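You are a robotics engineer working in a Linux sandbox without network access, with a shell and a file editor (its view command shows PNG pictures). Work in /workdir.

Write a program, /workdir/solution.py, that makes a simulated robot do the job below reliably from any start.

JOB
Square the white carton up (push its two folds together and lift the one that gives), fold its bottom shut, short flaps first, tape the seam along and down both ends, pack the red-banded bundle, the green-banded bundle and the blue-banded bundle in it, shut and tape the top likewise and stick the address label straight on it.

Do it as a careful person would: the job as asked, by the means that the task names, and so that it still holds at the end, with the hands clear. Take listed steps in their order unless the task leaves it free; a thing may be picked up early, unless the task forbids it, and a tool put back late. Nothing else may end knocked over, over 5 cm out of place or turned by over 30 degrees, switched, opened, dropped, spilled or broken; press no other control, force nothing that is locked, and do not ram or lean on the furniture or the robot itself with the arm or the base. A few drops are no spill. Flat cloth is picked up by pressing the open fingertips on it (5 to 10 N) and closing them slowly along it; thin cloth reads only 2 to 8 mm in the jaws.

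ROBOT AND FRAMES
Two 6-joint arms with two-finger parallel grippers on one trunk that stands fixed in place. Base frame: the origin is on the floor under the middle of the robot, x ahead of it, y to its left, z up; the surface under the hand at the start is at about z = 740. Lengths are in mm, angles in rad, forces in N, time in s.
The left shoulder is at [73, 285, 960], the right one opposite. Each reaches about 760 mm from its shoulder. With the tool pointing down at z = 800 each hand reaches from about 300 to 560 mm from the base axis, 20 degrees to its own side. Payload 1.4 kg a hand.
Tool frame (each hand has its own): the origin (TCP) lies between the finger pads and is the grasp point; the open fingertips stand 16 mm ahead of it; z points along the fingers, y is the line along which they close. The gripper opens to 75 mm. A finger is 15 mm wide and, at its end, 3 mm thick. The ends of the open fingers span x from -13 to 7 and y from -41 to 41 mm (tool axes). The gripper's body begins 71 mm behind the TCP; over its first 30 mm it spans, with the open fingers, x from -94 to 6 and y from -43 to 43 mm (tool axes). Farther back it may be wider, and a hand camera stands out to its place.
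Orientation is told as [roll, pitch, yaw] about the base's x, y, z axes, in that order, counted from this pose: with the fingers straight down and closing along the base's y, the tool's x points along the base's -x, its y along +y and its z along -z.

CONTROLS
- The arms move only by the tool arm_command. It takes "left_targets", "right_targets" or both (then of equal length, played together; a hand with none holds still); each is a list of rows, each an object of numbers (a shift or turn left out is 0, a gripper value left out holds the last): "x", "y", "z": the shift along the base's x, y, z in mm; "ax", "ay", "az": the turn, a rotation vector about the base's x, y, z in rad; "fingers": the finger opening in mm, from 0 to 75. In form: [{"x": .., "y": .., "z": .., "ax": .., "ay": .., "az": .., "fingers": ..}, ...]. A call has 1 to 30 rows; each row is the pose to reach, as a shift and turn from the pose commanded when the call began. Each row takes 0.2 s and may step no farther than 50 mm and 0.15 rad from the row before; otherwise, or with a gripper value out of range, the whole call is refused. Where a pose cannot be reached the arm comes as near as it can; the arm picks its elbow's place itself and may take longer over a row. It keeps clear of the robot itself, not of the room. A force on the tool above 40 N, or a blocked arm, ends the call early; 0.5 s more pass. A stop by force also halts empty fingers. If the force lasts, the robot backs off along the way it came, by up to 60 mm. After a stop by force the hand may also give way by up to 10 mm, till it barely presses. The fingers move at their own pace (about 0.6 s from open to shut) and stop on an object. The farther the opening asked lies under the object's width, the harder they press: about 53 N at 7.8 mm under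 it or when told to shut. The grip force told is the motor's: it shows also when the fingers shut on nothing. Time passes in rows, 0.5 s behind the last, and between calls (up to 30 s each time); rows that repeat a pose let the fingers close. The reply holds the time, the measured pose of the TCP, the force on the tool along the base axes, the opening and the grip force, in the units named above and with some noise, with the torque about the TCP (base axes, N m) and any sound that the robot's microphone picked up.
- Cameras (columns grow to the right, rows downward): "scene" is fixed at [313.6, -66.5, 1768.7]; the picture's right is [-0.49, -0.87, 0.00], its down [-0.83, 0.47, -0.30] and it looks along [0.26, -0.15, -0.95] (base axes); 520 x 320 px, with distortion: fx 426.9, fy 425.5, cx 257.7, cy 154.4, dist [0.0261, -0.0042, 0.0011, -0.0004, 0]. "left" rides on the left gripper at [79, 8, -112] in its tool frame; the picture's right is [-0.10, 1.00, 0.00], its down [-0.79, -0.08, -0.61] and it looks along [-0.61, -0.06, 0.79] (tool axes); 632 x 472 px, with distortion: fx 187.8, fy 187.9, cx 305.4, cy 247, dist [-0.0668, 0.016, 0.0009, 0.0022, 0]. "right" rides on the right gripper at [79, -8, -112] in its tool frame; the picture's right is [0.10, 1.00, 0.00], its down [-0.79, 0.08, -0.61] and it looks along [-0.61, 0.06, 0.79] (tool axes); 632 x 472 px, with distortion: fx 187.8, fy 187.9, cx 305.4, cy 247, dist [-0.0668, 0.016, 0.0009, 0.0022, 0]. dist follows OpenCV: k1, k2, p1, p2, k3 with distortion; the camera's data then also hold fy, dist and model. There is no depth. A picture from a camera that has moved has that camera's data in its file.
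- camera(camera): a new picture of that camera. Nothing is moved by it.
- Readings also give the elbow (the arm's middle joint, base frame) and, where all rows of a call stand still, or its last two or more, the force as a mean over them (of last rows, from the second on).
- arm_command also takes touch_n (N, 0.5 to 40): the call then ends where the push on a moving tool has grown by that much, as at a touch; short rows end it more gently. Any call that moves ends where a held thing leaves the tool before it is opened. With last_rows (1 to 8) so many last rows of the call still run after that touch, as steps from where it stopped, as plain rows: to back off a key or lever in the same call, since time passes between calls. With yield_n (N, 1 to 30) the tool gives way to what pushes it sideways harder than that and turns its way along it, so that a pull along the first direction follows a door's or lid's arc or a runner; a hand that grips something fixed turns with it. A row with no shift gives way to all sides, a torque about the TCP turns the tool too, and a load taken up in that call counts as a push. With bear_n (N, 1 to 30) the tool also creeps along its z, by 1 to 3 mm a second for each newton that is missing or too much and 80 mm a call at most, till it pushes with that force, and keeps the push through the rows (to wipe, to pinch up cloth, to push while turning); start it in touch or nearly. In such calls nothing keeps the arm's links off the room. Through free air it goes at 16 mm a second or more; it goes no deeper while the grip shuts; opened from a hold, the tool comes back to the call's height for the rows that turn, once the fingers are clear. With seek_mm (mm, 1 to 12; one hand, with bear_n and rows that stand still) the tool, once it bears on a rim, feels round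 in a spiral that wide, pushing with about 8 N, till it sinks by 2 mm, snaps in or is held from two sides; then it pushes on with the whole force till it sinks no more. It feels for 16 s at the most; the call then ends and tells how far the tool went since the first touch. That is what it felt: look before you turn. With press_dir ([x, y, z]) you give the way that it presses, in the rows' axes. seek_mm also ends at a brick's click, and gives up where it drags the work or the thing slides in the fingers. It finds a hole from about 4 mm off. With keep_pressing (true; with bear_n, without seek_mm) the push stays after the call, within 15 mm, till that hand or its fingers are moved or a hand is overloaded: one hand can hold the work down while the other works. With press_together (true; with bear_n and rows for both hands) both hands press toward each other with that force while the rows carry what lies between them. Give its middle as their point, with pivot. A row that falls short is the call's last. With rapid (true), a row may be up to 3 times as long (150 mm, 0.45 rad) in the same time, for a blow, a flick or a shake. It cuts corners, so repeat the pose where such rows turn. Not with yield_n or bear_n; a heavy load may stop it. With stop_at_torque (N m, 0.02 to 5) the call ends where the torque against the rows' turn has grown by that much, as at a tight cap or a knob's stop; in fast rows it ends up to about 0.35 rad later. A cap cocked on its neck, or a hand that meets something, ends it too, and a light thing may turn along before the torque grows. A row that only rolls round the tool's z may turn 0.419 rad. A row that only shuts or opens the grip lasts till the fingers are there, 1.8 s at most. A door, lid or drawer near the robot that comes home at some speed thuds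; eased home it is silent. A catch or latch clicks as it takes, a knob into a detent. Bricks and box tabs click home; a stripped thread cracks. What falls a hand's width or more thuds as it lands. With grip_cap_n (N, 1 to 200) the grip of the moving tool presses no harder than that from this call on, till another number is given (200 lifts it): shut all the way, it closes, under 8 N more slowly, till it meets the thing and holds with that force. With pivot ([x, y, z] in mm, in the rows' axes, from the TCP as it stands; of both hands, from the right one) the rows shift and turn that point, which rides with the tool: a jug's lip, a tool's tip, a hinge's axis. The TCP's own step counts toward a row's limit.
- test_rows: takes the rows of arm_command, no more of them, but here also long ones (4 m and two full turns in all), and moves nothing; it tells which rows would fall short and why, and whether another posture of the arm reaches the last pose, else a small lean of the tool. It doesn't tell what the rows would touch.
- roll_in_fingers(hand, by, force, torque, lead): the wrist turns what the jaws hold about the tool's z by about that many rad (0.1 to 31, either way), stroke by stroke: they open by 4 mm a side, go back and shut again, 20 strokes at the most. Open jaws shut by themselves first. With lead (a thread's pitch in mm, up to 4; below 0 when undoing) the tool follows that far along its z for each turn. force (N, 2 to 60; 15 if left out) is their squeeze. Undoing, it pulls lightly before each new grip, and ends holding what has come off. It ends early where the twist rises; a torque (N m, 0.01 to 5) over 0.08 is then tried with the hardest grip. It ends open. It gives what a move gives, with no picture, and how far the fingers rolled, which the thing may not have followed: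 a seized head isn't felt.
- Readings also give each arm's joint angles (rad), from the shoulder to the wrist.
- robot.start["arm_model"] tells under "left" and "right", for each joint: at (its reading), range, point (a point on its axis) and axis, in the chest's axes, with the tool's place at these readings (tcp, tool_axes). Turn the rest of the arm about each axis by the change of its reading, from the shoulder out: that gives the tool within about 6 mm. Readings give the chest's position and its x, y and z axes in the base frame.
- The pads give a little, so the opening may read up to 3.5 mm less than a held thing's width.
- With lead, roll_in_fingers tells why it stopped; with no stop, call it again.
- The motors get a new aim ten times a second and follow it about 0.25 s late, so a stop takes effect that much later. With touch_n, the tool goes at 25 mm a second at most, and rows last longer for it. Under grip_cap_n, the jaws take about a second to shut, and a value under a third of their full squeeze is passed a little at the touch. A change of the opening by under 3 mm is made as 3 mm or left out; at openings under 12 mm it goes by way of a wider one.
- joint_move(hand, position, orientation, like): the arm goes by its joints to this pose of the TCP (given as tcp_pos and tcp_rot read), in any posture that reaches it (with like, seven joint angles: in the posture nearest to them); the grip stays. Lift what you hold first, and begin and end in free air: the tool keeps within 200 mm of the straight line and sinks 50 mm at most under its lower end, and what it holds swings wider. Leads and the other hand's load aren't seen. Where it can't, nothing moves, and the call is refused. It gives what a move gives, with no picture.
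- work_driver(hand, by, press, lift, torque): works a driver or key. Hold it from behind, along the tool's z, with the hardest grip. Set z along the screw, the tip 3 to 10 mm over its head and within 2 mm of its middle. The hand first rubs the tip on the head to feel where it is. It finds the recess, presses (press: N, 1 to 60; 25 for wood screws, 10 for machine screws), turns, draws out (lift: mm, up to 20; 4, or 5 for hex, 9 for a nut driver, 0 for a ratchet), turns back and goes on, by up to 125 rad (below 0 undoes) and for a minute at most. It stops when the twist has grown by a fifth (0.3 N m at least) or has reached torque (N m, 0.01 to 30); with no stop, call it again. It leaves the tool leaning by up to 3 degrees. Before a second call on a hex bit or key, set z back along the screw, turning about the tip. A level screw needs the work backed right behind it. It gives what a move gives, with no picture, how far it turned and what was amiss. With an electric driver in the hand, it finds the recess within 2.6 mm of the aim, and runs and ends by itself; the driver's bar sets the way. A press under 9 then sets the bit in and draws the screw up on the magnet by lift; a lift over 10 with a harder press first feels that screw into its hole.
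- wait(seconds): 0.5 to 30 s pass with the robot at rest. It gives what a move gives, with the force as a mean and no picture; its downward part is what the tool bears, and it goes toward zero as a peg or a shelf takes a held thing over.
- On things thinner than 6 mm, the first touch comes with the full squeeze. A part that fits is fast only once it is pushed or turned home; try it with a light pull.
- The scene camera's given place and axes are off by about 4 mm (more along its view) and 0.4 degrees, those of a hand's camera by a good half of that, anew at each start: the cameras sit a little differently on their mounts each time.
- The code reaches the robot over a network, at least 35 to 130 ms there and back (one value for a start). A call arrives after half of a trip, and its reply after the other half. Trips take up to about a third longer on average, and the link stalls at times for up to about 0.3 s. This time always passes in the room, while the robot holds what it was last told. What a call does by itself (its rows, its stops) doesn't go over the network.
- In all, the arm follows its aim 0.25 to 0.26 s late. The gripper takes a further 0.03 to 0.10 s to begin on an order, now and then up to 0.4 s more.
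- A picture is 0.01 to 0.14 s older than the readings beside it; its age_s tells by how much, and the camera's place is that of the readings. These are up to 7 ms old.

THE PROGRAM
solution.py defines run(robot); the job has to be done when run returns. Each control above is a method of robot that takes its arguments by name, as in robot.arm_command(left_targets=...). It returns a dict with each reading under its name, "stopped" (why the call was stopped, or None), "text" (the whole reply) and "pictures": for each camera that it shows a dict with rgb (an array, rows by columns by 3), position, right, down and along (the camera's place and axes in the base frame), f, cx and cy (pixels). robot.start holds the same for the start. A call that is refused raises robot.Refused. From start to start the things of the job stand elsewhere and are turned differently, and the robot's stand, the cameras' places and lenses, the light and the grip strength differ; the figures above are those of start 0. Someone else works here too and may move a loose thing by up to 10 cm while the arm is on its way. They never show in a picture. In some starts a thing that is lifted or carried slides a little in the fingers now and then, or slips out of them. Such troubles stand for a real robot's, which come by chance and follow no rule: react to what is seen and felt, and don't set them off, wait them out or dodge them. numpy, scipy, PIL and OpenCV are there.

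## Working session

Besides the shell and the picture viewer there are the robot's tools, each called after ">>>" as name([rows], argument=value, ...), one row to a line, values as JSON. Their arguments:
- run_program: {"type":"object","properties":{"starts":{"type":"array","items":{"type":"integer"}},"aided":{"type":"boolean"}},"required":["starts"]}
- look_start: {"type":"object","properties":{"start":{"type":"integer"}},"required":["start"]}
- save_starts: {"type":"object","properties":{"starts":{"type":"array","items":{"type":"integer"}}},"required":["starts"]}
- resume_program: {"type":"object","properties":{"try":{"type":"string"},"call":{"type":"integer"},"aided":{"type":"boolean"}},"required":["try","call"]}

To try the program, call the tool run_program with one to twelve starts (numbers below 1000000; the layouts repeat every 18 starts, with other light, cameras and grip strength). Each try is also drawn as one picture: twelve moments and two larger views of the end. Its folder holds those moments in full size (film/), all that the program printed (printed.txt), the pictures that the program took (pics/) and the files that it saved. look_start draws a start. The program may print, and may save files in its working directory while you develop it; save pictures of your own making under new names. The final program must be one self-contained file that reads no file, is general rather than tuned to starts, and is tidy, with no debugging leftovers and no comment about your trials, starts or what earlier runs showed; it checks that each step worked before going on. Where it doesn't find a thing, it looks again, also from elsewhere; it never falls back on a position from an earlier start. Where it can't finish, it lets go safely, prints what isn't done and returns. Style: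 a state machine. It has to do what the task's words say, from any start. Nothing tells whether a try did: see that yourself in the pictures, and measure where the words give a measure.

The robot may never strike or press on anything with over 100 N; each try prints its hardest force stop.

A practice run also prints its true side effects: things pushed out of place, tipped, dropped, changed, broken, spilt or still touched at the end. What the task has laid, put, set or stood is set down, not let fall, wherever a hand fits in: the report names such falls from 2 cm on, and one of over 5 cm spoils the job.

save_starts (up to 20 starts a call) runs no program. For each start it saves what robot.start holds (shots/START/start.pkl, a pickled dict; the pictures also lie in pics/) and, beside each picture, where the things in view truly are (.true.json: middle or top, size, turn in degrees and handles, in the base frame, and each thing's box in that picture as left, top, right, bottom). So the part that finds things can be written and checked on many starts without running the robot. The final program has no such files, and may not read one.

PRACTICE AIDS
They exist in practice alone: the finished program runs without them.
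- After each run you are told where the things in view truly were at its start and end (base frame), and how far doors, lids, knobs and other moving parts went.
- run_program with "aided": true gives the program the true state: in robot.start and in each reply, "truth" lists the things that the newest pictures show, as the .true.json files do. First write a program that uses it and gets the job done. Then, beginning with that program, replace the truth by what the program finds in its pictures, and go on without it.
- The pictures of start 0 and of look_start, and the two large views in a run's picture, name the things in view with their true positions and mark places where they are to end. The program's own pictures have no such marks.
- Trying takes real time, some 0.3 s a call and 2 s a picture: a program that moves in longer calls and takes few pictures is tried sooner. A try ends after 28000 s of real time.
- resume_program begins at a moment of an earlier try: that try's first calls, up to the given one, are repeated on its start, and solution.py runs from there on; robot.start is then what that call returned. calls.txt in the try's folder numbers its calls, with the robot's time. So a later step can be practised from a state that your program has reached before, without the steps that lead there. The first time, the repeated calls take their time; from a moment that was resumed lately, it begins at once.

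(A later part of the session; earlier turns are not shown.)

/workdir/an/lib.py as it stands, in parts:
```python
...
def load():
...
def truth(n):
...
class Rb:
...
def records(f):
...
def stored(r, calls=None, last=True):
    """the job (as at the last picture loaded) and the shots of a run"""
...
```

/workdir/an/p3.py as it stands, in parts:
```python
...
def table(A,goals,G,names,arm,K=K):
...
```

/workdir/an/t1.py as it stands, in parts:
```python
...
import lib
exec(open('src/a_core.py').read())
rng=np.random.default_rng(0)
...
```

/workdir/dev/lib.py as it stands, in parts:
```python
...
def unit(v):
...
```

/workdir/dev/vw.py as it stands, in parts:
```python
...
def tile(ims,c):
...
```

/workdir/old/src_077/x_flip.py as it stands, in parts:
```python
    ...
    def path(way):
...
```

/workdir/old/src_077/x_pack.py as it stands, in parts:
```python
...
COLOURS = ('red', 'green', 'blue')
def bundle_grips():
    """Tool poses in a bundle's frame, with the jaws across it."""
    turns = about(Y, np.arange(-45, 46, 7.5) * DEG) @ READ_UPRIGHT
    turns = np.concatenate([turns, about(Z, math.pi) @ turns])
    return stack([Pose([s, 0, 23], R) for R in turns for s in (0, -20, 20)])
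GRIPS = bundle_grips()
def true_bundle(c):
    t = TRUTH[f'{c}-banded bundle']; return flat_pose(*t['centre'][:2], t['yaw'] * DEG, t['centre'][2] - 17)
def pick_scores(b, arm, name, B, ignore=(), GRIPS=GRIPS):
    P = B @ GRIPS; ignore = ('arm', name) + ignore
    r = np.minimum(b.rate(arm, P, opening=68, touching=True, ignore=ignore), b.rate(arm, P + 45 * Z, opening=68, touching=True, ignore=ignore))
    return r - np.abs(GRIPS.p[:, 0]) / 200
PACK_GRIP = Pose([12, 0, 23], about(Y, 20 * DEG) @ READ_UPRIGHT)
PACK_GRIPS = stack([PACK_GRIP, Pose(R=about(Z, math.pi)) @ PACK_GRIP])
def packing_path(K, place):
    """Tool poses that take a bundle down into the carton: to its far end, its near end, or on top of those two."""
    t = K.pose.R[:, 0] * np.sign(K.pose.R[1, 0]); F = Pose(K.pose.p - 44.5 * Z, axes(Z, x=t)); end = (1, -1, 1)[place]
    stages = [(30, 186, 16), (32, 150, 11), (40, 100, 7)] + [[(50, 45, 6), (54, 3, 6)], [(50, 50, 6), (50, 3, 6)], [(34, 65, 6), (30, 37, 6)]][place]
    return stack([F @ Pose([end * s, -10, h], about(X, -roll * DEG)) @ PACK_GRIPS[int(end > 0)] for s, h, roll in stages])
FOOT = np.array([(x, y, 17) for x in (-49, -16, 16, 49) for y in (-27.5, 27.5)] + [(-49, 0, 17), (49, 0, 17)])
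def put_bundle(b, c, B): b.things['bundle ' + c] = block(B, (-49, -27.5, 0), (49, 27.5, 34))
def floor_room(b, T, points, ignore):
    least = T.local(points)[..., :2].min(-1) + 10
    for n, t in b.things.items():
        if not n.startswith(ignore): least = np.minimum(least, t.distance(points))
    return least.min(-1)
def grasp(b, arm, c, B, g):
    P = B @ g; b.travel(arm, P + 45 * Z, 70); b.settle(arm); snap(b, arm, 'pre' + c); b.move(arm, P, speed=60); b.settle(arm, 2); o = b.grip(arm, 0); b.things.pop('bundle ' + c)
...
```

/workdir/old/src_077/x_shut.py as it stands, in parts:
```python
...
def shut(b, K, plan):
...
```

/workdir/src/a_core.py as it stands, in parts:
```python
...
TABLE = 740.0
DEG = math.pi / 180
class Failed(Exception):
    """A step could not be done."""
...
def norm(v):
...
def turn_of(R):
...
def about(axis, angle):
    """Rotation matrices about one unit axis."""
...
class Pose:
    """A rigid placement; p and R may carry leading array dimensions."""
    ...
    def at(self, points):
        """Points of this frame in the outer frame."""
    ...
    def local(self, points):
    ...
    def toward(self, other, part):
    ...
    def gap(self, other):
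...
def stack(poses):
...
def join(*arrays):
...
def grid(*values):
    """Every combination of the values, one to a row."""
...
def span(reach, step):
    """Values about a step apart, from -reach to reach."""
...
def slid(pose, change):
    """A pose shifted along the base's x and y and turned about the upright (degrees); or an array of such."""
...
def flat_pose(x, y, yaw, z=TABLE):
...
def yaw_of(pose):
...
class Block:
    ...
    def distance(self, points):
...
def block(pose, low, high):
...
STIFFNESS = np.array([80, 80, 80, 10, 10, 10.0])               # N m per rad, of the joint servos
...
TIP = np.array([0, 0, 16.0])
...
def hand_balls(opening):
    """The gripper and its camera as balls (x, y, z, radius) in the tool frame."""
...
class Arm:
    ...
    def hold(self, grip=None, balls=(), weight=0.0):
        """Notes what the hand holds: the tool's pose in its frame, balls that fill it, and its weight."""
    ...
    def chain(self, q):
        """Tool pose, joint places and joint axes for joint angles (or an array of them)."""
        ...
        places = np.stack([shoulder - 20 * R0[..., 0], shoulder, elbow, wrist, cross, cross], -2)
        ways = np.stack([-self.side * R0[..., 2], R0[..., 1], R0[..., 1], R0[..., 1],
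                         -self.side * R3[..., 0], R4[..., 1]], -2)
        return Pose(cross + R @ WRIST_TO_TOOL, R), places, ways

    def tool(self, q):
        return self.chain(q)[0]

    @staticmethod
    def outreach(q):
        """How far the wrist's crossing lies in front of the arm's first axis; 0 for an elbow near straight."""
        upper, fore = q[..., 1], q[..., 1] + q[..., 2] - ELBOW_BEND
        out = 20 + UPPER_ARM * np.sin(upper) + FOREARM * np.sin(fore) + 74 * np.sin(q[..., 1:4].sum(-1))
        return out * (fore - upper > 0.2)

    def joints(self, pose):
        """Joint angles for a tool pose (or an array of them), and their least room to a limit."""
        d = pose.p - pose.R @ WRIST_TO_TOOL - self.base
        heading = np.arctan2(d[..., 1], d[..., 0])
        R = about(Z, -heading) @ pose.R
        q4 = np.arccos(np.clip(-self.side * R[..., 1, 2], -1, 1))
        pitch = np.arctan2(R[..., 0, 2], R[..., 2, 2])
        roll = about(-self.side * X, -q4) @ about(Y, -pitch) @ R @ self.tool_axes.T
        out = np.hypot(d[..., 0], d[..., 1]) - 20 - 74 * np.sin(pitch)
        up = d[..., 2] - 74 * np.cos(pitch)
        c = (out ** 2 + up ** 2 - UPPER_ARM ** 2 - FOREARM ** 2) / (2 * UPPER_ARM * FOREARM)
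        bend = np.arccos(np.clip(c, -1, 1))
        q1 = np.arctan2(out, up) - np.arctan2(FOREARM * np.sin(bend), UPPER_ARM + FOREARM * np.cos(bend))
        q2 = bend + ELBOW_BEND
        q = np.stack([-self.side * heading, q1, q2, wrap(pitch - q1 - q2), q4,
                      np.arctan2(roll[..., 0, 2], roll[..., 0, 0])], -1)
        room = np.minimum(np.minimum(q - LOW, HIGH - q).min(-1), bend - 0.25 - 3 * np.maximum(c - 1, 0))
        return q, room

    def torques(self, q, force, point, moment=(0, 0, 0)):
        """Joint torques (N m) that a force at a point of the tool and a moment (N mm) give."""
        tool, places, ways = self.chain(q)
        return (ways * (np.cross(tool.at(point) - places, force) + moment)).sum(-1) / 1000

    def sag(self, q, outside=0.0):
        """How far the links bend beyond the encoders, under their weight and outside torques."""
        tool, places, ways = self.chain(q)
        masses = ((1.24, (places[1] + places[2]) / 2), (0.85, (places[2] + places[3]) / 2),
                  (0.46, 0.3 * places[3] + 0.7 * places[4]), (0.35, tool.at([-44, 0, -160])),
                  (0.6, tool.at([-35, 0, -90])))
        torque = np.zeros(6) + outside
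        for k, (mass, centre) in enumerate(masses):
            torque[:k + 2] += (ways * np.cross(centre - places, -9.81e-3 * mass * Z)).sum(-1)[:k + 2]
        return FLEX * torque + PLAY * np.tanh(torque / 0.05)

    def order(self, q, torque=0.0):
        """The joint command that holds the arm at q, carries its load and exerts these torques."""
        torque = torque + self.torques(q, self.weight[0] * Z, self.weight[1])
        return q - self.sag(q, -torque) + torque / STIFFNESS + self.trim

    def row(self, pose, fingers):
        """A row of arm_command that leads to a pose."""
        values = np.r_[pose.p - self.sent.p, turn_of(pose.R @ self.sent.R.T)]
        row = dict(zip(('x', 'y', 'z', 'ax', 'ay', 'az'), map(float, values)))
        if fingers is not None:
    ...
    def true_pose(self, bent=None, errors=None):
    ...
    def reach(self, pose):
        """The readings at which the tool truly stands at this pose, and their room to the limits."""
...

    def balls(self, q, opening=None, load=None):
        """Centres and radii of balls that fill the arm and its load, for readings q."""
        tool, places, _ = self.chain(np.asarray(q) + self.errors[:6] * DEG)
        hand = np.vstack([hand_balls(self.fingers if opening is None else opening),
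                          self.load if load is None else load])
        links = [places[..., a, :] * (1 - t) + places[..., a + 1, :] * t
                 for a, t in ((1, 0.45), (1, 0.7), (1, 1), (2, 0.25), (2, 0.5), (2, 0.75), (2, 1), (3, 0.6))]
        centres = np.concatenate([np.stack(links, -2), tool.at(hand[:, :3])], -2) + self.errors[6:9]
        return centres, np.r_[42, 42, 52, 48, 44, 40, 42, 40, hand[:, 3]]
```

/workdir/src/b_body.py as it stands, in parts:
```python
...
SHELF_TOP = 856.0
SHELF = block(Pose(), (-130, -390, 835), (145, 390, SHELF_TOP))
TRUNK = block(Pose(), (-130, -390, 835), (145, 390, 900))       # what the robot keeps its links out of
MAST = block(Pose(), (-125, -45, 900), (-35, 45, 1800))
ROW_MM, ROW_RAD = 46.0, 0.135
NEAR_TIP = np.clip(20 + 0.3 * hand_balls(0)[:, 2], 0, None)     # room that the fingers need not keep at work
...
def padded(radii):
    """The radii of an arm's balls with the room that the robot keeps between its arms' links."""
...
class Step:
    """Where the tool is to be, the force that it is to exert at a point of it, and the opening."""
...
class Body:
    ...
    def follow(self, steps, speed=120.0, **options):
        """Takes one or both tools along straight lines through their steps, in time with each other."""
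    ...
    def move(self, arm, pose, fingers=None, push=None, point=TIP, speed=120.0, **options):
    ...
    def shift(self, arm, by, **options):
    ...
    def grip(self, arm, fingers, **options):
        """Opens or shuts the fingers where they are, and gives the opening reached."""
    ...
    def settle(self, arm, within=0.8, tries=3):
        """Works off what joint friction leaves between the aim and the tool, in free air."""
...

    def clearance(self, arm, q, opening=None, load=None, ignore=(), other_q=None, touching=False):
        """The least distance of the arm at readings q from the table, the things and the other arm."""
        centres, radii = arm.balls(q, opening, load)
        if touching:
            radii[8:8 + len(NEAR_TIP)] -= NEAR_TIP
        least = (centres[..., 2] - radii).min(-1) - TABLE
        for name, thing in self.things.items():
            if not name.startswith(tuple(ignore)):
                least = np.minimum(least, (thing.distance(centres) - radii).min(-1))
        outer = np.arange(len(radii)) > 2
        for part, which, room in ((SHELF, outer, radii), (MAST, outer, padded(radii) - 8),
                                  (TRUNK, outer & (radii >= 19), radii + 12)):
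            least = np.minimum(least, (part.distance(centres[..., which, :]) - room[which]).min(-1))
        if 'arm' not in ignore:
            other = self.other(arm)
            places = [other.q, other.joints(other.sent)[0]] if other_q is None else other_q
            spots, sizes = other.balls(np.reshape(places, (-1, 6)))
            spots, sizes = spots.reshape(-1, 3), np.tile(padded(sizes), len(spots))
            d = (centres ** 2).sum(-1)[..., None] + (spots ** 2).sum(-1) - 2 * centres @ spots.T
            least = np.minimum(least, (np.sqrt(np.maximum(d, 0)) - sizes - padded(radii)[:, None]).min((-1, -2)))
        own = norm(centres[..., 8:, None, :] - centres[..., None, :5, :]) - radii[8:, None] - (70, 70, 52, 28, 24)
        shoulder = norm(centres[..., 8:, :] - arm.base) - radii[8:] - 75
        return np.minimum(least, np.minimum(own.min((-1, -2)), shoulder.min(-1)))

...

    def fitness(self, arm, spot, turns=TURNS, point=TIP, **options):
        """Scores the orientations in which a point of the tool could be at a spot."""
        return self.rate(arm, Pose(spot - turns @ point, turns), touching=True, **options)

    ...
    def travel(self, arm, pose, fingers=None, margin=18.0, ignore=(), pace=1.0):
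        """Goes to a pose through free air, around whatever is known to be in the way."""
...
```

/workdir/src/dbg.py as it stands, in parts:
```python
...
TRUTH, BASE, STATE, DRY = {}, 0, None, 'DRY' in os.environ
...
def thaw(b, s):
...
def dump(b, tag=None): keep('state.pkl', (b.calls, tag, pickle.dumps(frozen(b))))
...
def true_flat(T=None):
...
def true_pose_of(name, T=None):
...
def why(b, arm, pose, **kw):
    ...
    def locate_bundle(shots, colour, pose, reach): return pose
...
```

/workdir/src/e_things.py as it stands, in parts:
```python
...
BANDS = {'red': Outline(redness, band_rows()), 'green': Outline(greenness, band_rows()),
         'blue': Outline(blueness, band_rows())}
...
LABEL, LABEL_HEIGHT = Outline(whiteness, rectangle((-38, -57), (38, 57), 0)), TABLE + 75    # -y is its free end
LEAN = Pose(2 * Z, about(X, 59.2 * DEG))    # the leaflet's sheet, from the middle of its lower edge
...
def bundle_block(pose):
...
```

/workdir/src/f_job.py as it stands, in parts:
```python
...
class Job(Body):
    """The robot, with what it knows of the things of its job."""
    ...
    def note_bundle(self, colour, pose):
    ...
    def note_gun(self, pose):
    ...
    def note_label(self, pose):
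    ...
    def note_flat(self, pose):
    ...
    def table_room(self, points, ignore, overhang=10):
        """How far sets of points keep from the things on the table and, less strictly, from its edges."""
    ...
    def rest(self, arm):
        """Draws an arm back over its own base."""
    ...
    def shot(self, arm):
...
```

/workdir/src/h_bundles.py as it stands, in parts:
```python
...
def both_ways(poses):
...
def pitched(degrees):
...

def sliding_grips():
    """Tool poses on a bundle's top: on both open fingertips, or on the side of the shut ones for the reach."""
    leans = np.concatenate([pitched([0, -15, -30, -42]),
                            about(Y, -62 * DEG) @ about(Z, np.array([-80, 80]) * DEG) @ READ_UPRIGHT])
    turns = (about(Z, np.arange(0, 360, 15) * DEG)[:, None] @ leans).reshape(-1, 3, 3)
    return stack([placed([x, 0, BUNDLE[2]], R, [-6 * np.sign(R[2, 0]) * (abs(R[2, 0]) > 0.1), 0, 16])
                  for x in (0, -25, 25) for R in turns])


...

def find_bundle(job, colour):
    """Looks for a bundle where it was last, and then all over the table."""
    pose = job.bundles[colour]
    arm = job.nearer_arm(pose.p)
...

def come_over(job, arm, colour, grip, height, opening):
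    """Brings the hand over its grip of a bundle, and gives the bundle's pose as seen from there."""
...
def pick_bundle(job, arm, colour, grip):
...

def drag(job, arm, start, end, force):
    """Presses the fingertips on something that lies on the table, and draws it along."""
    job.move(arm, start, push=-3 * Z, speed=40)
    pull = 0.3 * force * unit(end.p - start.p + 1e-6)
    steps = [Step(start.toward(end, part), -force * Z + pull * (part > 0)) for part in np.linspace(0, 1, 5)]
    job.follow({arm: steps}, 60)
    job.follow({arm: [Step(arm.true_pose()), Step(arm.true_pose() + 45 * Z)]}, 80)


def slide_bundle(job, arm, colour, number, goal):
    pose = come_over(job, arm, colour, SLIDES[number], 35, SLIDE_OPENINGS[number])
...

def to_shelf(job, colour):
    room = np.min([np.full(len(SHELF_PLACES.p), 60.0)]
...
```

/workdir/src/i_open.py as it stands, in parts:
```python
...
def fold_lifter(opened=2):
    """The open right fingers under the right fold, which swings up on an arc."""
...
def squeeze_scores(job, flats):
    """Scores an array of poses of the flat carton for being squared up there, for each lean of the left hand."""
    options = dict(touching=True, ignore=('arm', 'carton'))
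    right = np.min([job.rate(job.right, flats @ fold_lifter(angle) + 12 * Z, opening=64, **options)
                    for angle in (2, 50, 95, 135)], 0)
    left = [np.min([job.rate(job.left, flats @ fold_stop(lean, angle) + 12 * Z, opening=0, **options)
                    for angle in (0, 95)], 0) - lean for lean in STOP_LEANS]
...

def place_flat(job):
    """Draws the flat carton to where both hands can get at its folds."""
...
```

```bash
cd /workdir && python3 - <<'EOF'
import re
def sub(f,a,b):
    s=open(f).read(); assert s.count(a)==1,(f,a,s.count(a)); open(f,'w').write(s.replace(a,b))
f='src/a_core.py'
sub(f,"np.cross(tool.at(point) - places, force)","np.cross(tool.at(point)[..., None, :] - places, np.asarray(force)[..., None, :])")
sub(f,"        return (ways * (np.cross(tool.at(point)[..., None, :] - places, np.asarray(force)[..., None, :]) + moment)).sum(-1) / 1000",
"        levers = tool.at(point)[..., None, :] - places\n        return (ways * (np.cross(levers, np.asarray(force)[..., None, :]) + moment)).sum(-1) / 1000")
sub(f,'''    def balls(self, q, opening=None, load=None):
        """Centres and radii of balls that fill the arm and its load, for readings q."""
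        tool, places, _ = self.chain(np.asarray(q) + self.errors[:6] * DEG)''','''    def balls(self, q, opening=None, load=None, as_read=False):
        """Centres and radii of balls that fill the arm and its load, for readings q."""
        errors = self.errors * (not as_read)
        tool, places, _ = self.chain(np.asarray(q) + errors[:6] * DEG)''')
sub(f,"-2) + self.errors[6:9]\n        return centres","-2) + errors[6:9]\n        return centres")
f='src/b_body.py'
sub(f,'''SHELF = block(Pose(), (-130, -390, 835), (145, 390, SHELF_TOP))
TRUNK = block(Pose(), (-130, -390, 835), (145, 390, 900))       # what the robot keeps its links out of
MAST''','''SHELF = block(Pose(), (-130, -432, 815), (163, 432, SHELF_TOP))
FEET = [block(Pose(), (10, y - 45, SHELF_TOP), (125, y + 45, 930)) for y in (-300, 300)]
MAST''')
s=open(f).read(); a=s.index("    def clearance("); b=s.index("    def fitness(")
s=s[:a]+'''    @staticmethod
    def body_room(arm, q, opening=None, load=None):
        """The least distance of the arm at readings q from the trunk and from its own upper links."""
        centres, radii = arm.balls(q, opening, load, as_read=True)
        least = (SHELF.distance(centres[..., 3:, :]) - radii[3:]).min(-1) + 6
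        for part in (MAST, *FEET):
            least = np.minimum(least, (part.distance(centres[..., 7:, :]) - padded(radii)[7:]).min(-1) + 6)
        own = norm(centres[..., 8:, None, :] - centres[..., None, :5, :]) - radii[8:, None] - (70, 70, 52, 28, 24)
        shoulder = norm(centres[..., 8:, :] - arm.base) - radii[8:] - 75
        return np.minimum(least, np.minimum(own.min((-1, -2)), shoulder.min(-1)))

    def clearance(self, arm, q, opening=None, load=None, ignore=(), other_q=None, touching=False):
        """The least distance of the arm at readings q from the table, the things and the robot."""
        centres, radii = arm.balls(q, opening, load)
        if touching:
            radii[8:8 + len(NEAR_TIP)] -= NEAR_TIP
        least = np.minimum((centres[..., 2] - radii).min(-1) - TABLE, self.body_room(arm, q, opening, load))
        for name, thing in self.things.items():
            if not name.startswith(tuple(ignore)):
                least = np.minimum(least, (thing.distance(centres) - radii).min(-1))
        if 'arm' not in ignore:
            other = self.other(arm)
            places = [other.q, other.joints(other.sent)[0]] if other_q is None else other_q
            spots, sizes = other.balls(np.reshape(places, (-1, 6)))
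            spots, sizes = spots.reshape(-1, 3), np.tile(padded(sizes), len(spots))
            d = (centres ** 2).sum(-1)[..., None] + (spots ** 2).sum(-1) - 2 * centres @ spots.T
            least = np.minimum(least, (np.sqrt(np.maximum(d, 0)) - sizes - padded(radii)[:, None]).min((-1, -2)))
        return least

    def rate(self, arm, poses, push=None, point=TIP, **options):
        """Scores an array of poses by their room to the joint limits and to things; below 0 is unfit."""
        q, room = arm.reach(poses)
        score = np.minimum(room / 0.15, 1)
        fit = room > 0
        if fit.any():
            parts = np.array_split(q[fit], fit.sum() // 300 + 1)
            free = np.concatenate([self.clearance(arm, part, **options) for part in parts])
            if push is not None:
                sent = q[fit] + arm.torques(q[fit], np.broadcast_to(push, poses.p.shape)[fit], point) / STIFFNESS
                free = np.minimum(free, self.body_room(arm, sent, options.get('opening')))
            score[fit] = np.minimum(score[fit], free / 20)
        return score

'''+s[b:]
open(f,'w').write(s)
EOF
cat > an/c3.py <<'EOF'
exec(open('/workdir/an/lib.py').read()); exec(load())
job=Job(Rb(1)); D=pickle.load(open('/workdir/an/probe.pkl','rb'))
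m=np.array([float(job.body_room(getattr(job,n),(q0+q1)/2,op)) for n,op,q0,q1 in D if q1 is not None]); print(np.percentile(m,[0,10,50,90,95,98,99,100]).round())
m=np.array([float(job.body_room(getattr(job,n),q0,op)) for n,op,q0,q1 in D if q1 is None]); print(np.percentile(m,[0,10,50,90,100]).round())
EOF
python3 an/c3.py
```

```text
[-36.  -8.   4.  10.  12.  16.  18.  26.]
[-19.  -5.   4.  11.  14.]
```

```bash
cd /workdir && cat > an/ed.py <<'EOF'
def sub(f,a,b):
    f='/workdir/src/'+f; s=open(f).read(); assert s.count(a)==1,(f,a,s.count(a)); open(f,'w').write(s.replace(a,b))
def between(f,a,b,new):
    f='/workdir/src/'+f; s=open(f).read(); i=s.index(a); j=s.index(b,i) if b else len(s); open(f,'w').write(s[:i]+new+s[j:])
EOF
python3 - <<'EOF'
exec(open('/workdir/an/ed.py').read())
sub('b_body.py',"- radii[3:]).min(-1) + 6","- radii[3:] + 7 * (radii[3:] < 8)).min(-1)")
sub('b_body.py',"- padded(radii)[7:]).min(-1) + 6)","- padded(radii)[7:]).min(-1) + 3)")
between('h_bundles.py','def sliding_grips','def find_bundle','''def bundle_grips():
    """Square holds of a bundle, and for each the ways to take it askew, to turn true as the fingers shut."""
    holds, slants = grid((0, -25, 25), span(70, 10)), grid(span(40, 10), span(15, 15))
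    square = Pose(holds[:, :1] * X + 23 * Z, pitched(holds[:, 1]))
    askew = Pose(square.p[:, None] + np.abs(slants[:, :1]) / 7 * Z,
                 about(Z, slants[:, 1] * DEG) @ about(X, slants[:, 0] * DEG) @ square.R[:, None])
    balls = hand_balls(74)
    room = (bundle_block(Pose()).distance(askew.at(balls[:, :3])) - balls[:, 3]).min(-1)
    cost = (np.abs(holds) @ [1 / 200, 1 / 600] + np.maximum(np.abs(holds[:, 1]) - 45, 0) / 150)[:, None]
    cost = cost + np.abs(slants) @ [1 / 80, 1 / 80] + 2 * (room < 1.5)
    return both_ways(square), both_ways(askew), np.tile(cost, (2, 1))


BUNDLE_BALLS = grid((-40, -13, 13, 40), (-18.5, 18.5), (9, 25), [9])
FOOT = grid((-49, -16, 16, 49), (-27.5, 0, 27.5), [17])
HOLDS, GRIPS, GRIP_COSTS = bundle_grips()
PACK_GRIPS = both_ways(stack([Pose([12, 0, 23], pitched(20))]))
SHELF_PLACES = slid(Pose(SHELF_TOP * Z), grid((55, 80), (-105, -10, 85), (-15, 0, 15)))


def grip_scores(job, arm, colour, pose, grips):
    """Scores grips of a bundle at a pose, and the way down to them."""
    options = dict(opening=70, touching=True, ignore=('arm', 'bundle ' + colour))
    return np.minimum(*(job.rate(arm, pose @ grips + height * Z, **options) for height in (0, 45)))


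''')
between('h_bundles.py','def come_over','def to_shelf','''def pick_bundle(job, arm, colour, grip, hold):
    """Takes a bundle up with a grip that leaves it in this hold."""
    planned = job.bundles[colour]
    job.rest(job.other(arm))
    job.travel(arm, planned @ grip + 50 * Z, 74)
    pose = locate_bundle([job.shot(arm)], colour, planned, 120)
    job.note_bundle(colour, pose) if pose else find_bundle(job, colour)
    if not pose or np.max(np.divide(planned.gap(pose), (30, 0.3))) > 1 or arm.reach(pose @ grip)[1] < -0.01:
        raise Failed(f'the {colour}-banded bundle is not where it was')
    job.move(arm, pose @ grip + 38 * Z)
    job.settle(arm, 1.5)
    job.move(arm, pose @ grip, speed=60)
    if arm.true_pose().p[2] > arm.aim.pose.p[2] + 8 or not 46 < job.grip(arm, 0) < 67:
        job.grip(arm, 74)
        job.shift(arm, 50 * Z)
        raise Failed(f'the {colour}-banded bundle was not gripped')
    del job.things['bundle ' + colour]
    arm.hold(hold, BUNDLE_BALLS, 0.8)
    job.shift(arm, 45 * Z, speed=80)


def carry_bundle(job, arm, colour, grip, hold, goal):
    pick_bundle(job, arm, colour, grip, hold)
    job.travel(arm, goal @ hold + 30 * Z)
    job.settle(arm, 3)
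    job.move(arm, goal @ hold, speed=40)
    job.grip(arm, 72)
    job.note_bundle(colour, goal)
    job.shift(arm, 50 * Z)
    found = locate_bundle([job.shot(arm)], colour, goal, 30)
    job.note_bundle(colour, found) if found else find_bundle(job, colour)


def move_bundle(job, colour, goals, worth, good, least):
    """Carries a bundle to the goal of most worth that is good. Tells whether a grip above the least served."""
    goals, worth = goals[worth > 0], np.tile(worth[worth > 0], 2)
    goals, options = join(goals, goals @ Pose(R=about(Z, math.pi))), []
    for arm in job.arms:
        scores = grip_scores(job, arm, colour, job.bundles[colour], GRIPS)
        scores = np.where(scores > 0.15, np.minimum(scores, 0.8) - GRIP_COSTS, -9)
        usable = np.flatnonzero(scores.max(1) > least)
        ease = arm.reach(goals[:, None] @ HOLDS[usable])[1] / 0.2
        total = np.where(ease > 0.25, worth[:, None] + 0.3 * np.minimum(ease, 1) + scores.max(1)[usable], -9)
        for k in np.flatnonzero(total.max(1, initial=-9) > -9):
            options += [(total[k, n], arm, goals[k], usable[n], scores[usable[n]].argmax())
                        for n in np.argsort(-total[k])[:4] if total[k, n] > -9]
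    for _, arm, goal, number, slant in sorted(options, key=lambda option: -option[0])[:400]:
        if grip_scores(job, arm, colour, goal, HOLDS[[number]])[0] > 0.3 and good(goal):
            carry_bundle(job, arm, colour, GRIPS[number, slant], HOLDS[number], goal)
            return True
    return False


''')
between('h_bundles.py','def to_shelf',None,'''def to_shelf(job, colour, least):
    room = np.min([np.full(len(SHELF_PLACES.p), 60.0)]
                  + [bundle_block(pose).distance(SHELF_PLACES.at(FOOT)).min(-1)
                     for other, pose in job.bundles.items() if other != colour], 0)
    ease = np.minimum(*(job.right.reach(SHELF_PLACES[:, None] @ PACK_GRIPS + height * Z)[1] for height in (0, 60)))
    worth = np.where(room > 22, np.minimum(ease.max(1) / 0.25, 1), -1)
    return move_bundle(job, colour, SHELF_PLACES, worth - norm(SHELF_PLACES.p - job.bundles[colour].p) / 1500,
                       lambda goal: grip_scores(job, job.right, colour, goal, PACK_GRIPS).max() > 0.3, least)


def into_reach(job, colour, least):
    """Lays a bundle where it can be taken from above, on the flat carton if the table has no room."""
    pose = job.bundles[colour]
    goals = slid(pose, grid(span(240, 30), span(240, 30), np.arange(0, 180, 30)))
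    room = job.table_room(goals.at(FOOT), ('bundle ' + colour,))
    goals, room = goals[room > 12], room[room > 12]
    upright = HOLDS[(HOLDS.R[:, 2, 2] < -0.75) & (HOLDS.p[:, 0] == 0)]
    ease = np.max([np.clip(arm.reach(goals[:, None] @ upright)[1] / 0.2, 0, 1).sum(1) for arm in job.arms], 0)
    worth = np.minimum(ease / 6, 1) + np.minimum(room, 40) / 100 - norm(goals.p - pose.p) / 1000 - 0.5
    return move_bundle(job, colour, goals, worth, lambda goal: max(
        grip_scores(job, arm, colour, goal, upright).max() for arm in job.arms) > 0.5, least)


def shelve(job):
    """Makes room on the table: the bundles wait on the robot's own shelf till the carton is ready."""
    for colour in BANDS:
        if 'bundle ' + colour not in job.things:
            find_bundle(job, colour)
    lying = [colour for colour, pose in job.bundles.items() if pose.p[2] < TABLE + 20]
    if not lying:
        return place_flat
    for least in (0.4, 0.1, -1):
        if any(move(job, colour, least) for move in (to_shelf, into_reach) for colour in lying):
            return shelve
    raise Failed('no bundle can be reached')
''')
sub('h_bundles.py',"taken from above, on the flat carton if the table has no room.","taken from above.")
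sub('i_open.py','def place_flat(job):','''def drag(job, arm, start, end, force):
    """Presses the fingertips on something that lies on the table, and draws it along."""
    job.move(arm, start, push=-3 * Z, speed=40)
    pull = 0.3 * force * unit(end.p - start.p + 1e-6)
    steps = [Step(start.toward(end, part), -force * Z + pull * (part > 0)) for part in np.linspace(0, 1, 5)]
    job.follow({arm: steps}, 60)
    job.follow({arm: [Step(arm.true_pose()), Step(arm.true_pose() + 45 * Z)]}, 80)


def place_flat(job):''')
between('i_open.py',"    right = np.min([job.rate(job.right","    left = [","""    right = np.min([job.rate(job.right, flats @ fold_lifter(angle) + 12 * Z, -force * flats.R[:, :, 0], opening=64,
                             **options) for angle, force in ((2, 18), (50, 4), (95, 0), (135, 0))], 0)
""")
EOF
cat > an/c4.py <<'EOF'
exec(open('/workdir/an/lib.py').read()); exec(load())
import time
def setup(n):
    T=truth(n); TRUTH.clear(); TRUTH.update(T); job=Job(Rb(n))
    for a in job.arms:
        a.q=np.array([0.25 if a is job.left else -0.55, -0.25, 1.45, 1.35, math.pi / 2, 0]); a.sent=a.read=a.tool(a.q); a.aim=Step(a.sent)
    for c in BANDS: job.note_bundle(c,true_pose_of(c+'-banded bundle'))
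    job.note_flat(true_flat()); L=true_pose_of('address label'); L.p[2]=LABEL_HEIGHT; job.note_label(L)
    G=true_pose_of('red tape gun')@Pose([31.4,6.2,29]); job.note_gun(G)
    return job
EOF
ls an; grep -l "table" an/b*.py | head; sed -n 1,30p $(ls -t an/b*.py | head -1) | cut -c1-250
```

```text
b1.py
b2.py
b3.py
blk.py
bund.py
c1.py
c2.py
c3.py
c4.py
cal1.pkl
cal1.py
cal2.py
cal3.py
ed.py
fr.py
fr2.py
g1.py
g2.py
g3.py
ga.py
lay.py
lg.py
lib.py
maps.py
maps2.py
mast.py
near.py
p1.py
p2.py
p3.py
p4.py
pk.py
probe.pkl
probe.py
probe2.py
probe3.py
t1.py
t2.py
t3.py
t4.py
t5.py
t6.py
thr.py
tri.py
v1.py
v2.py
v3.py
v4.py
v5.py
work.py
work2.py
exec(open('/workdir/an/lib.py').read()); exec(load())
job=Job(Rb(1)); O=grid(span(70,10),span(40,10),span(30,7.5),(0,-25,25,-35,35))
G=both_ways(stack([Pose([x,0,23+abs(r)/7],about(Z,y*DEG)@about(X,r*DEG)@pitched(p)) for p,r,y,x in O])); O=np.vstack([O,O])
for n,c in ((9,'green'),(7,'blue'),(12,'red'),(0,'red')):
    TRUTH.clear(); TRUTH.update(truth(n)); job.things={}; job.note_flat(true_flat()); job.note_label(true_pose_of('address label')+75*Z); out=''
    for k in BANDS: job.note_bundle(k,true_pose_of(k+'-banded bundle'))
    B=job.bundles[c]
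    for a in job.arms:
        sc=grip_scores(job,a,c,B,G); cost=np.abs(O[:,1])/30+np.abs(O[:,2])/25+np.abs(O[:,3])/100
        print(n,a.name,[(O[k].astype(int).tolist(),round(float(sc[k]),1)) for k in np.argsort(cost+100*(sc<0.25))[:4] if sc[k]>0.25])
```

```bash
cd /workdir && cat an/b1.py | cut -c1-260; ls shots | tr '\n' ' '; ls -d runs/07[6-9]* runs/08* | tr '\n' ' '
```

```text
exec(open('/workdir/an/lib.py').read().replace("['/workdir/src/dbg.py']","['/workdir/src/dbg.py']")); exec(load().replace("if DRY:\n    def locate_bundle","if 0:\n    def locate_bundle"))
import warnings; warnings.simplefilter('ignore')
for n in (0,2,6,9,17):
    calls=[r[0] for r in records(f'/workdir/runs/080_start{n}/shots.pkl')][27:33]
    job,S=stored(f'080_start{n}',calls); out=''
    for c,band in BANDS.items():
        found,part=locate(S,band,flat_pose(500,-50,0),(300,400),90,9)
        inner,outer=(middle([s.colour_at(band.colour,found.at(grid((-x,x),span(22,11),[32.5]))) for s in S]) for x in (14,34))
        out+=f' {c} {bundle_off(c,found)} p{part:.2f} {inner:.2f}/{outer:.2f}'
    print(n,out)
    job,S=stored(f'080_start{n}',[r[0] for r in records(f'/workdir/runs/080_start{n}/shots.pkl')][7:33]); out=''
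    for c,band in BANDS.items():
        T=true_pose_of(c+'-banded bundle')
        for s in sorted([s for s in S if np.isfinite(s.colour_at(whiteness,T.at(FOOT))).all()],key=lambda s:norm(s.camera().p-T.p))[:2]:
            found,part=locate([s],band,T,120,90,9); inner,outer=(middle([s.colour_at(band.colour,found.at(grid((-x,x),span(22,11),[32.5])))]) for x in (14,34))
            out+=f' {c[0]}{bundle_off(c,found)}{part:.1f},{inner-outer:.1f}'
    print('   ',out)
0 1 10 11 12 13 14 15 16 17 2 3 4 5 6 7 8 9 runs/076_start1 runs/077_start1 runs/078_start0 runs/078_start11 runs/078_start13 runs/078_start15 runs/078_start16 runs/078_start17 runs/078_start2 runs/078_start3 runs/078_start5 runs/078_start6 runs/078_start7 runs/078_start8 runs/079_start1 runs/079_start17 runs/079_start2 runs/079_start6 runs/079_start8 runs/079_start9 runs/080_start0 runs/080_start17 runs/080_start2 runs/080_start6 runs/080_start9 runs/081_start0 runs/081_start6 runs/081_start9 runs/082_start1 
```

```bash
cd /workdir && cat >> an/c4.py <<'EOF'
def tables():
    if os.path.exists('/workdir/an/tables.pkl'): return pickle.load(open('/workdir/an/tables.pkl','rb'))
    out={}
    for d in sorted(glob.glob('/workdir/runs/07[89]*')+glob.glob('/workdir/runs/08[01]*')):
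        n=int(d.split('start')[1])
        try:
            job=Job(Rb(1)); TRUTH.clear(); thaw(job,pickle.loads(records(d+'/state.pkl')[-1][2])); T=job.table
            if T is None and n not in out:
                job,S=stored(os.path.basename(d)); T=None
            if T: out[n]=(T.p,T.R)
        except Exception as e: print(d,e)
    pickle.dump(out,open('/workdir/an/tables.pkl','wb')); return out
EOF
python3 - <<'EOF'
exec(open('/workdir/an/c4.py').read())
for n,(p,R) in sorted(tables().items()): print(n,p.round(),round(yaw_of(Pose(p,R))/DEG))
EOF
grep -n -i "corner\|TABLES" an/*.py | head -5 | cut -c1-200
```

```text
/workdir/runs/078_start0 [Errno 2] No such file or directory: '/workdir/runs/078_start0/state.pkl'
/workdir/runs/078_start11 [Errno 2] No such file or directory: '/workdir/runs/078_start11/state.pkl'
/workdir/runs/078_start13 [Errno 2] No such file or directory: '/workdir/runs/078_start13/state.pkl'
/workdir/runs/078_start15 [Errno 2] No such file or directory: '/workdir/runs/078_start15/state.pkl'
/workdir/runs/078_start16 [Errno 2] No such file or directory: '/workdir/runs/078_start16/state.pkl'
/workdir/runs/078_start17 [Errno 2] No such file or directory: '/workdir/runs/078_start17/state.pkl'
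/workdir/runs/078_start2 [Errno 2] No such file or directory: '/workdir/runs/078_start2/state.pkl'
/workdir/runs/078_start3 [Errno 2] No such file or directory: '/workdir/runs/078_start3/state.pkl'
/workdir/runs/078_start5 [Errno 2] No such file or directory: '/workdir/runs/078_start5/state.pkl'
/workdir/runs/078_start6 [Errno 2] No such file or directory: '/workdir/runs/078_start6/state.pkl'
/workdir/runs/078_start7 [Errno 2] No such file or directory: '/workdir/runs/078_start7/state.pkl'
/workdir/runs/078_start8 [Errno 2] No such file or directory: '/workdir/runs/078_start8/state.pkl'
0 [610. 136. 740.] -136
1 [625. 210. 740.] -135
2 [577. 158. 740.] -137
6 [488. 201. 740.] -136
8 [526. 157. 740.] -137
9 [590. 231. 740.] -136
17 [620. 135. 740.] -136
an/c4.py:11:def tables():
an/c4.py:12:    if os.path.exists('/workdir/an/tables.pkl'): return pickle.load(open('/workdir/an/tables.pkl','rb'))
an/c4.py:22:    pickle.dump(out,open('/workdir/an/tables.pkl','wb')); return out
```

```bash
cd /workdir && cat >> an/c4.py <<'EOF'
def setup2(n):
    job=setup(n); t=tables().get(n)
    job.table=Pose(*t) if t else flat_pose(560,170,-136*DEG)
    if not t:
        loc=job.table.local(np.array([p.p for p in job.bundles.values()]+[job.flat.p])); job.table=job.table@Pose([0,min(0,loc[:,1].min()-70),0])
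    L=true_pose_of('carton leaflet'); L=L@Pose([0,-80,0]); job.things['leaflet']=block(L@LEAN,(-215,0,-30),(215,312,4))
    job.things['wall']=block(job.table,(-200,-2000,-800),(0,2000,2000)); return job
EOF
cat > an/c5.py <<'EOF'
exec(open('/workdir/an/c4.py').read())
def carry_bundle(job,arm,c,grip,hold,goal):
    d=grip.R@hold.R.T; job.out+=f" | {c[0]}{arm.name[0]} x{hold.p[0]:.0f} p{math.degrees(math.asin(-hold.R[2,0])):.0f} s{norm(turn_of(d))/DEG:.0f}>{'shelf' if goal.p[2]>800 else goal.p[:2].round()}"; job.note_bundle(c,goal)
Job.rest=Job.travel=lambda *a,**k:None
def find_flat_again(job,*a): return job.flat
def drag(job,arm,a,b,f): job.out+=' drag'
for n in map(int,sys.argv[1:]):
    job=setup2(n); job.out=''; st=shelve; t=time.time()
    try:
        for k in range(12):
            st=st(job)
            if st is square_up: break
    except Failed as e: job.out+=' FAIL '+str(e)
    print(n,job.out,job.flat.p[:2].round(),round(yaw_of(job.flat)/DEG),squeeze_scores(job,stack([job.flat])).max().round(2),round(time.time()-t))
EOF
(python3 an/c5.py 0 1 2 3 4 5 6 7 8 > /tmp/o1 2>&1 &) ; timeout 500 python3 an/c5.py 9 10 11 12 13 14 15 16 17 > /tmp/o2 2>&1; sleep 5; cat /tmp/o1 /tmp/o2 | cut -c1-220
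```

```text
9  | rl x0 p-0 s0>shelf | br x0 p30 s0>shelf FAIL no bundle can be reached [ 324. -227.] -135 -5.0 0
Traceback (most recent call last):
  File "/workdir/an/c5.py", line 8, in <module>
    job=setup2(n); job.out=''; st=shelve; t=time.time()
  File "<string>", line 28, in setup2
  File "<string>", line 1546, in true_pose_of
KeyError: 'carton leaflet'
```

```bash
cd /workdir && sed -i "s/^    L=true_pose_of('carton leaflet'); L=/    L=true_pose_of('carton leaflet') if 'carton leaflet' in TRUTH else flat_pose(640,-480,-130*DEG); L=/" an/c4.py; cat /tmp/o1; (python3 -u an/c5.py 0 1 2 3 4 5 6 7 8 > /tmp/o1 2>&1 &) ; timeout 500 python3 -u an/c5.py 10 11 12 13 14 15 16 17 > /tmp/o2 2>&1; sleep 15; cat /tmp/o1 /tmp/o2 | cut -c1-220
```

```text
0  | gr x0 p-0 s0>shelf | br x0 p-0 s20>shelf | rr x25 p50 s10>shelf drag [ 395. -275.] -100 1.0 3
1  | rl x25 p50 s0>shelf | gl x0 p-10 s0>shelf | br x0 p30 s0>shelf drag [ 440. -185.] -90 1.0 3
Traceback (most recent call last):
  File "/workdir/an/c5.py", line 8, in <module>
    job=setup2(n); job.out=''; st=shelve; t=time.time()
  File "<string>", line 28, in setup2
  File "<string>", line 1546, in true_pose_of
KeyError: 'carton leaflet'
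0  | gr x0 p-0 s0>shelf | br x0 p-0 s20>shelf | rr x25 p50 s10>shelf drag [ 395. -275.] -100 1.0 3
1  | rl x25 p50 s0>shelf | gl x0 p-10 s0>shelf | br x0 p30 s0>shelf drag [ 440. -185.] -90 1.0 3
2  | rr x0 p40 s0>shelf | gr x0 p10 s0>shelf | br x0 p20 s0>shelf drag [ 395. -230.] -95 1.0 3
Traceback (most recent call last):
  File "/workdir/an/c5.py", line 8, in <module>
    job=setup2(n); job.out=''; st=shelve; t=time.time()
  File "<string>", line 24, in setup2
  File "<string>", line 9, in setup
  File "<string>", line 1546, in true_pose_of
KeyError: 'red tape gun'
10  | gr x0 p-0 s0>shelf | br x0 p20 s0>shelf | rl x-25 p50 s20>[545. -78.] | rr x0 p-10 s0>shelf drag [ 365. -245.] -90 1.0 4
Traceback (most recent call last):
  File "/workdir/an/c5.py", line 8, in <module>
    job=setup2(n); job.out=''; st=shelve; t=time.time()
  File "<string>", line 24, in setup2
  File "<string>", line 9, in setup
  File "<string>", line 1546, in true_pose_of
KeyError: 'red tape gun'
```

```bash
cd /workdir && python3 - <<'EOF'
import re,glob,json
s=open('/workdir/an/c4.py').read()
s=s.replace("G=true_pose_of('red tape gun')@","G=(true_pose_of('red tape gun') if 'red tape gun' in T else flat_pose(120,-620,-40*DEG))@").replace("L=true_pose_of('address label');","L=true_pose_of('address label') if 'address label' in T else flat_pose(760,-80,-150*DEG);")
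open('/workdir/an/c4.py','w').write(s)
EOF
cat > an/c6.py <<'EOF'
exec(open('/workdir/an/c4.py').read())
job=setup2(9); c='green'
for o in ('red','blue'): job.note_bundle(o,flat_pose(70,0 if o=='red' else 90,0,856))
print(job.bundles[c].p,yaw_of(job.bundles[c])/DEG,job.label.p)
for a in job.arms:
    s=grip_scores(job,a,c,job.bundles[c],GRIPS); s2=np.where(GRIP_COSTS<1.9,s,-9); print(a.name,s.max().round(2),s2.max().round(2))
    i,j=np.unravel_index(s2.argmax(),s.shape); why(job,a,job.bundles[c]@GRIPS[i,j],opening=70); print(HOLDS[i].p,HOLDS[i].R[2],grid(span(40,10),span(15,15))[j])
print((GRIP_COSTS<1.9).reshape(2,3,15,9,3)[0,0,:,:,1].astype(int).T)
EOF
python3 an/c6.py; (python3 -u an/c5.py 3 4 5 6 7 8 > /tmp/o1 2>&1 &) ; timeout 500 python3 -u an/c5.py 11 12 13 14 15 16 17 > /tmp/o2 2>&1; sleep 10; cat /tmp/o1 /tmp/o2 | cut -c1-220
```

```text
[691.  24. 740.] -104.0 [735. -76. 815.]
left 0.63 -6.1
why left {'room': -0.84, 'wall': -26, 'base': 18} [0.32 1.54 0.24 0.84 1.61 1.64]
[-25.   0.  23.] [ 0.  0. -1.] [-30.   0.]
right 0.85 -0.53
why right {'room': -0.08, 'base': -37} [ 0.29  1.61  0.41  0.04  0.79 -0.18]
[25. -0. 23.] [-0.94  0.   -0.34] [ 10. -15.]
[[0 0 0 0 0 0 0 0 0 0 0 0 0 0 0]
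 [0 0 0 0 0 0 0 1 0 0 0 0 0 0 0]
 [1 1 1 1 1 1 1 1 1 1 1 1 1 1 1]
 [1 1 1 1 1 1 1 1 1 1 1 1 1 1 1]
 [1 1 1 1 1 1 1 1 1 1 1 1 1 1 1]
 [1 1 1 1 1 1 1 1 1 1 1 1 1 1 1]
 [1 1 1 1 1 1 1 1 1 1 1 1 1 1 1]
 [0 0 0 0 0 0 0 1 0 0 0 0 0 0 0]
 [0 0 0 0 0 0 0 0 0 0 0 0 0 0 0]]
3  | rl x0 p20 s0>shelf | gl x0 p-0 s0>shelf | br x0 p20 s0>shelf drag [ 335. -260.] -95 1.0 4
4  | rr x0 p30 s0>shelf | gr x0 p-0 s0>shelf | br x0 p30 s0>shelf drag [ 365. -260.] -95 1.0 4
5  | gl x0 p-10 s0>shelf | bl x0 p40 s0>shelf FAIL no bundle can be reached [ 284. -126.] -144 -6.98 1
6  | rr x0 p-0 s0>shelf | gl x0 p-0 s0>shelf | bl x0 p-30 s0>shelf drag [ 320. -215.] -95 1.0 4
7  | gl x0 p-0 s0>shelf | br x25 p40 s20>shelf | rl x25 p-40 s0>shelf drag [ 410. -170.] -85 1.0 4
8  | rl x0 p-20 s0>shelf | gr x0 p-0 s0>shelf | br x0 p-0 s0>shelf drag [ 305. -230.] -95 1.0 4
11  | gl x0 p-0 s0>shelf | bl x25 p-40 s0>shelf FAIL no bundle can be reached [ 316. -161.] -137 -5.31 1
12  | gl x0 p30 s0>shelf | br x0 p-10 s0>shelf FAIL no bundle can be reached [ 321. -271.] -121 -1.82 1
13  | rl x0 p40 s0>shelf | gr x0 p-0 s0>shelf | br x0 p-0 s0>shelf drag [ 335. -230.] -100 1.0 4
14  | rl x0 p30 s20>shelf | gl x0 p-0 s0>shelf | bl x0 p-10 s0>shelf drag [ 320. -215.] -95 1.0 4
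15  | rl x0 p10 s0>shelf | gl x0 p-0 s0>shelf | br x0 p40 s10>shelf drag [ 335. -275.] -90 1.0 4
16  | rl x0 p40 s0>shelf | gl x0 p-0 s0>shelf | br x0 p-0 s0>shelf drag [ 350. -275.] -95 1.0 4
17  | rr x0 p40 s0>shelf | gr x0 p20 s0>shelf | br x0 p30 s0>shelf drag [ 380. -290.] -100 1.0 3
```

```bash
cd /workdir && cat > an/c6.py <<'EOF'
exec(open('/workdir/an/c4.py').read())
O=grid(span(80,10),span(30,10),span(30,7.5),(0,-20,20,-35,35),(6,11,16))
def g(p,r,y,x,h):
    R=about(Z,y*DEG)@about(X,r*DEG); return Pose([x,0,17]+h*R[:,2],R@pitched(p))
G=stack([g(*o) for o in O]); b=hand_balls(74); c=G.at(b[:,:3]); ok=((bundle_block(Pose()).distance(c)-b[:,3]).min(-1)>1)&((c[...,2]-b[:,3]).min(-1)>2)
G=both_ways(G[ok]); O=np.vstack([O[ok]]*2)
for n,c in ((9,'green'),(5,'red'),(11,'red'),(12,'red')):
    job=setup2(n)
    for o in BANDS:
        if o!=c: del job.things['bundle '+o]
    B=job.bundles[c]; print(n,B.p.round(),round(yaw_of(B)/DEG),'label',job.label.p.round(),round(yaw_of(job.label)/DEG),'table',job.table.local(B.p).round(), n in tables())
    for a in job.arms:
        sc=np.minimum(*(job.rate(a,B@G+h*Z,opening=70,touching=True,ignore=('arm','bundle')) for h in(0,40))); cost=np.abs(O[:,1])/30+np.abs(O[:,2])/30+np.abs(O[:,3])/100+O[:,4]/50
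        d=B.p-a.base; print('  ',a.name,round(norm(d[:2])),round((yaw_of(B)-math.atan2(d[1],d[0]))/DEG+90)%180-90,[(O[k].astype(int).tolist(),round(float(sc[k]),2)) for k in np.argsort(cost+100*(sc<0.15))[:4] if sc[k]>0.15], sc.max().round(2), a.reach(B@G)[1].max().round(2))
EOF
python3 an/c6.py
```

```text
9 [691.  24. 740.] -104 label [735. -76. 815.] -134 table [ 70. 220.   0.] True
   left 689 -80 [] -1.79 -0.18
   right 709 49 [([-50, -20, -15, -20, 16], 0.62), ([-50, -20, -15, -35, 16], 0.29), ([-50, -20, -22, -20, 16], 0.83), ([-50, -20, -22, -35, 16], 0.49)] 0.83 0.32
5 [563. 204. 740.] -50 label [679.  99. 815.] -129 table [-26.  70.   0.] False
   left 512 -39 [] -0.01 1.27
   right 712 85 [] -5.98 -0.87
11 [682.  93. 740.] -57 label [ 725. -115.  815.] -141 table [-34. 212.   0.] False
   left 656 -39 [] -0.04 0.87
   right 736 -89 [] -10.59 -1.56
12 [666. -38. 740.] -79 label [ 741. -181.  815.] -140 table [ 68. 223.   0.] False
   left 694 -50 [([-50, 20, 22, 0, 16], 0.92), ([-50, 20, 22, -20, 16], 0.44), ([-40, 20, 22, -35, 16], 0.27)] 0.92 0.49
   right 660 78 [([-50, -20, -15, 20, 16], 0.78), ([-50, -20, -22, 0, 16], 0.87), ([-40, -20, -22, 0, 16], 0.68), ([-50, -20, -15, 35, 16], 0.6)] 0.92 0.44
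```

```bash
cd /workdir && python3 - <<'EOF'
exec(open('/workdir/an/ed.py').read())
between('h_bundles.py','def bundle_grips','BUNDLE_BALLS','''def bundle_grips():
    """Grips of a bundle, a row for each place and pitch, with the holds that they turn into, and their costs.

    The first of a row is square; the others are askew, and the bundle turns true as the fingers shut.
    """
    rows, slants = grid((0, -20, 20, -32, 32), span(70, 10)), grid((0, -10, 10, -20, 20), (0, -11, 11, -22, 22))
    middles, turns = Pose(rows[:, :1] * X + 17 * Z)[:, None], pitched(rows[:, 1])[:, None]
    square = Pose((6 + np.abs(slants[:, :1]) / 2 + 0 * rows[:, None, :1]) * Z, turns.repeat(len(slants), 1))
    grips = middles @ Pose(R=about(Z, slants[:, 1] * DEG) @ about(X, slants[:, 0] * DEG)) @ square
    balls = hand_balls(74)
    room = (bundle_block(Pose()).distance(grips.at(balls[:, :3])) - balls[:, 3]).min(-1)
    cost = (np.abs(rows) @ [1 / 200, 1 / 600] + np.maximum(np.abs(rows[:, 1]) - 45, 0) / 150)[:, None]
    cost = cost + np.abs(slants) @ [1 / 70, 1 / 90] + 3 * (room < 1)
    return both_ways(grips), both_ways(middles @ square), np.tile(cost, (2, 1))


''')
sub('h_bundles.py',"middles, turns = Pose(rows[:, :1] * X + 17 * Z)[:, None], pitched","middles, turns = Pose(rows[:, None, :1] * X + 17 * Z), pitched")
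sub('h_bundles.py',"HOLDS, GRIPS, GRIP_COSTS =","GRIPS, HOLDS, GRIP_COSTS =")
sub('h_bundles.py',"HOLDS[usable])[1]","HOLDS[usable, 0])[1]")
sub('h_bundles.py',"HOLDS[[number]])[0]","HOLDS[[number], slant])[0]")
sub('h_bundles.py',"HOLDS[number], goal)","HOLDS[number, slant], goal)")
sub('h_bundles.py',"upright = HOLDS[(HOLDS.R[:, 2, 2] < -0.75) & (HOLDS.p[:, 0] == 0)]","upright = HOLDS[(HOLDS.R[:, 0, 2, 2] < -0.75) & (HOLDS.p[:, 0, 0] == 0), 0]")
s=open('/workdir/an/c4.py').read().replace("Pose([0,min(0,loc[:,1].min()-70),0])","Pose([min(0,loc[:,0].min()-65),min(0,loc[:,1].min()-70),0])"); open('/workdir/an/c4.py','w').write(s)
EOF
(python3 -u an/c5.py 0 5 7 9 > /tmp/o1 2>&1 &) ; timeout 500 python3 -u an/c5.py 10 11 12 14 15 > /tmp/o2 2>&1; sleep 4; cat /tmp/o1 /tmp/o2 | cut -c1-220
```

```text
0  | gr x0 p-0 s0>shelf | br x0 p-0 s20>shelf | rr x0 p50 s20>shelf drag [ 395. -275.] -100 1.0 4
5  | rl x0 p10 s10>shelf | gl x0 p-0 s0>shelf | bl x0 p40 s0>shelf drag [ 335. -155.] -85 1.0 4
7  | rl x20 p30 s0>shelf | gl x0 p-0 s0>shelf | bl x32 p40 s0>shelf drag [ 410. -170.] -85 1.0 4
9  | rl x0 p-0 s0>shelf | br x0 p30 s0>shelf | gr x20 p50 s30>shelf drag [ 365. -185.] -95 1.0 4
10  | gr x0 p-0 s0>shelf | br x0 p20 s0>shelf | rr x-20 p50 s23>shelf drag [ 365. -245.] -90 1.0 4
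11  | gl x0 p-0 s0>shelf | bl x0 p-20 s0>shelf | rl x0 p40 s20>shelf drag [ 335. -185.] -90 1.0 4
12  | gl x0 p30 s0>shelf | br x0 p-10 s0>shelf | rr x0 p50 s30>shelf drag [ 410. -200.] -90 1.0 4
14  | rl x0 p30 s10>shelf | gl x0 p-0 s0>shelf | bl x0 p-10 s0>shelf drag [ 320. -215.] -95 1.0 4
15  | rl x0 p10 s0>shelf | gl x0 p-0 s0>shelf | br x0 p30 s10>shelf drag [ 335. -275.] -90 1.0 4
```

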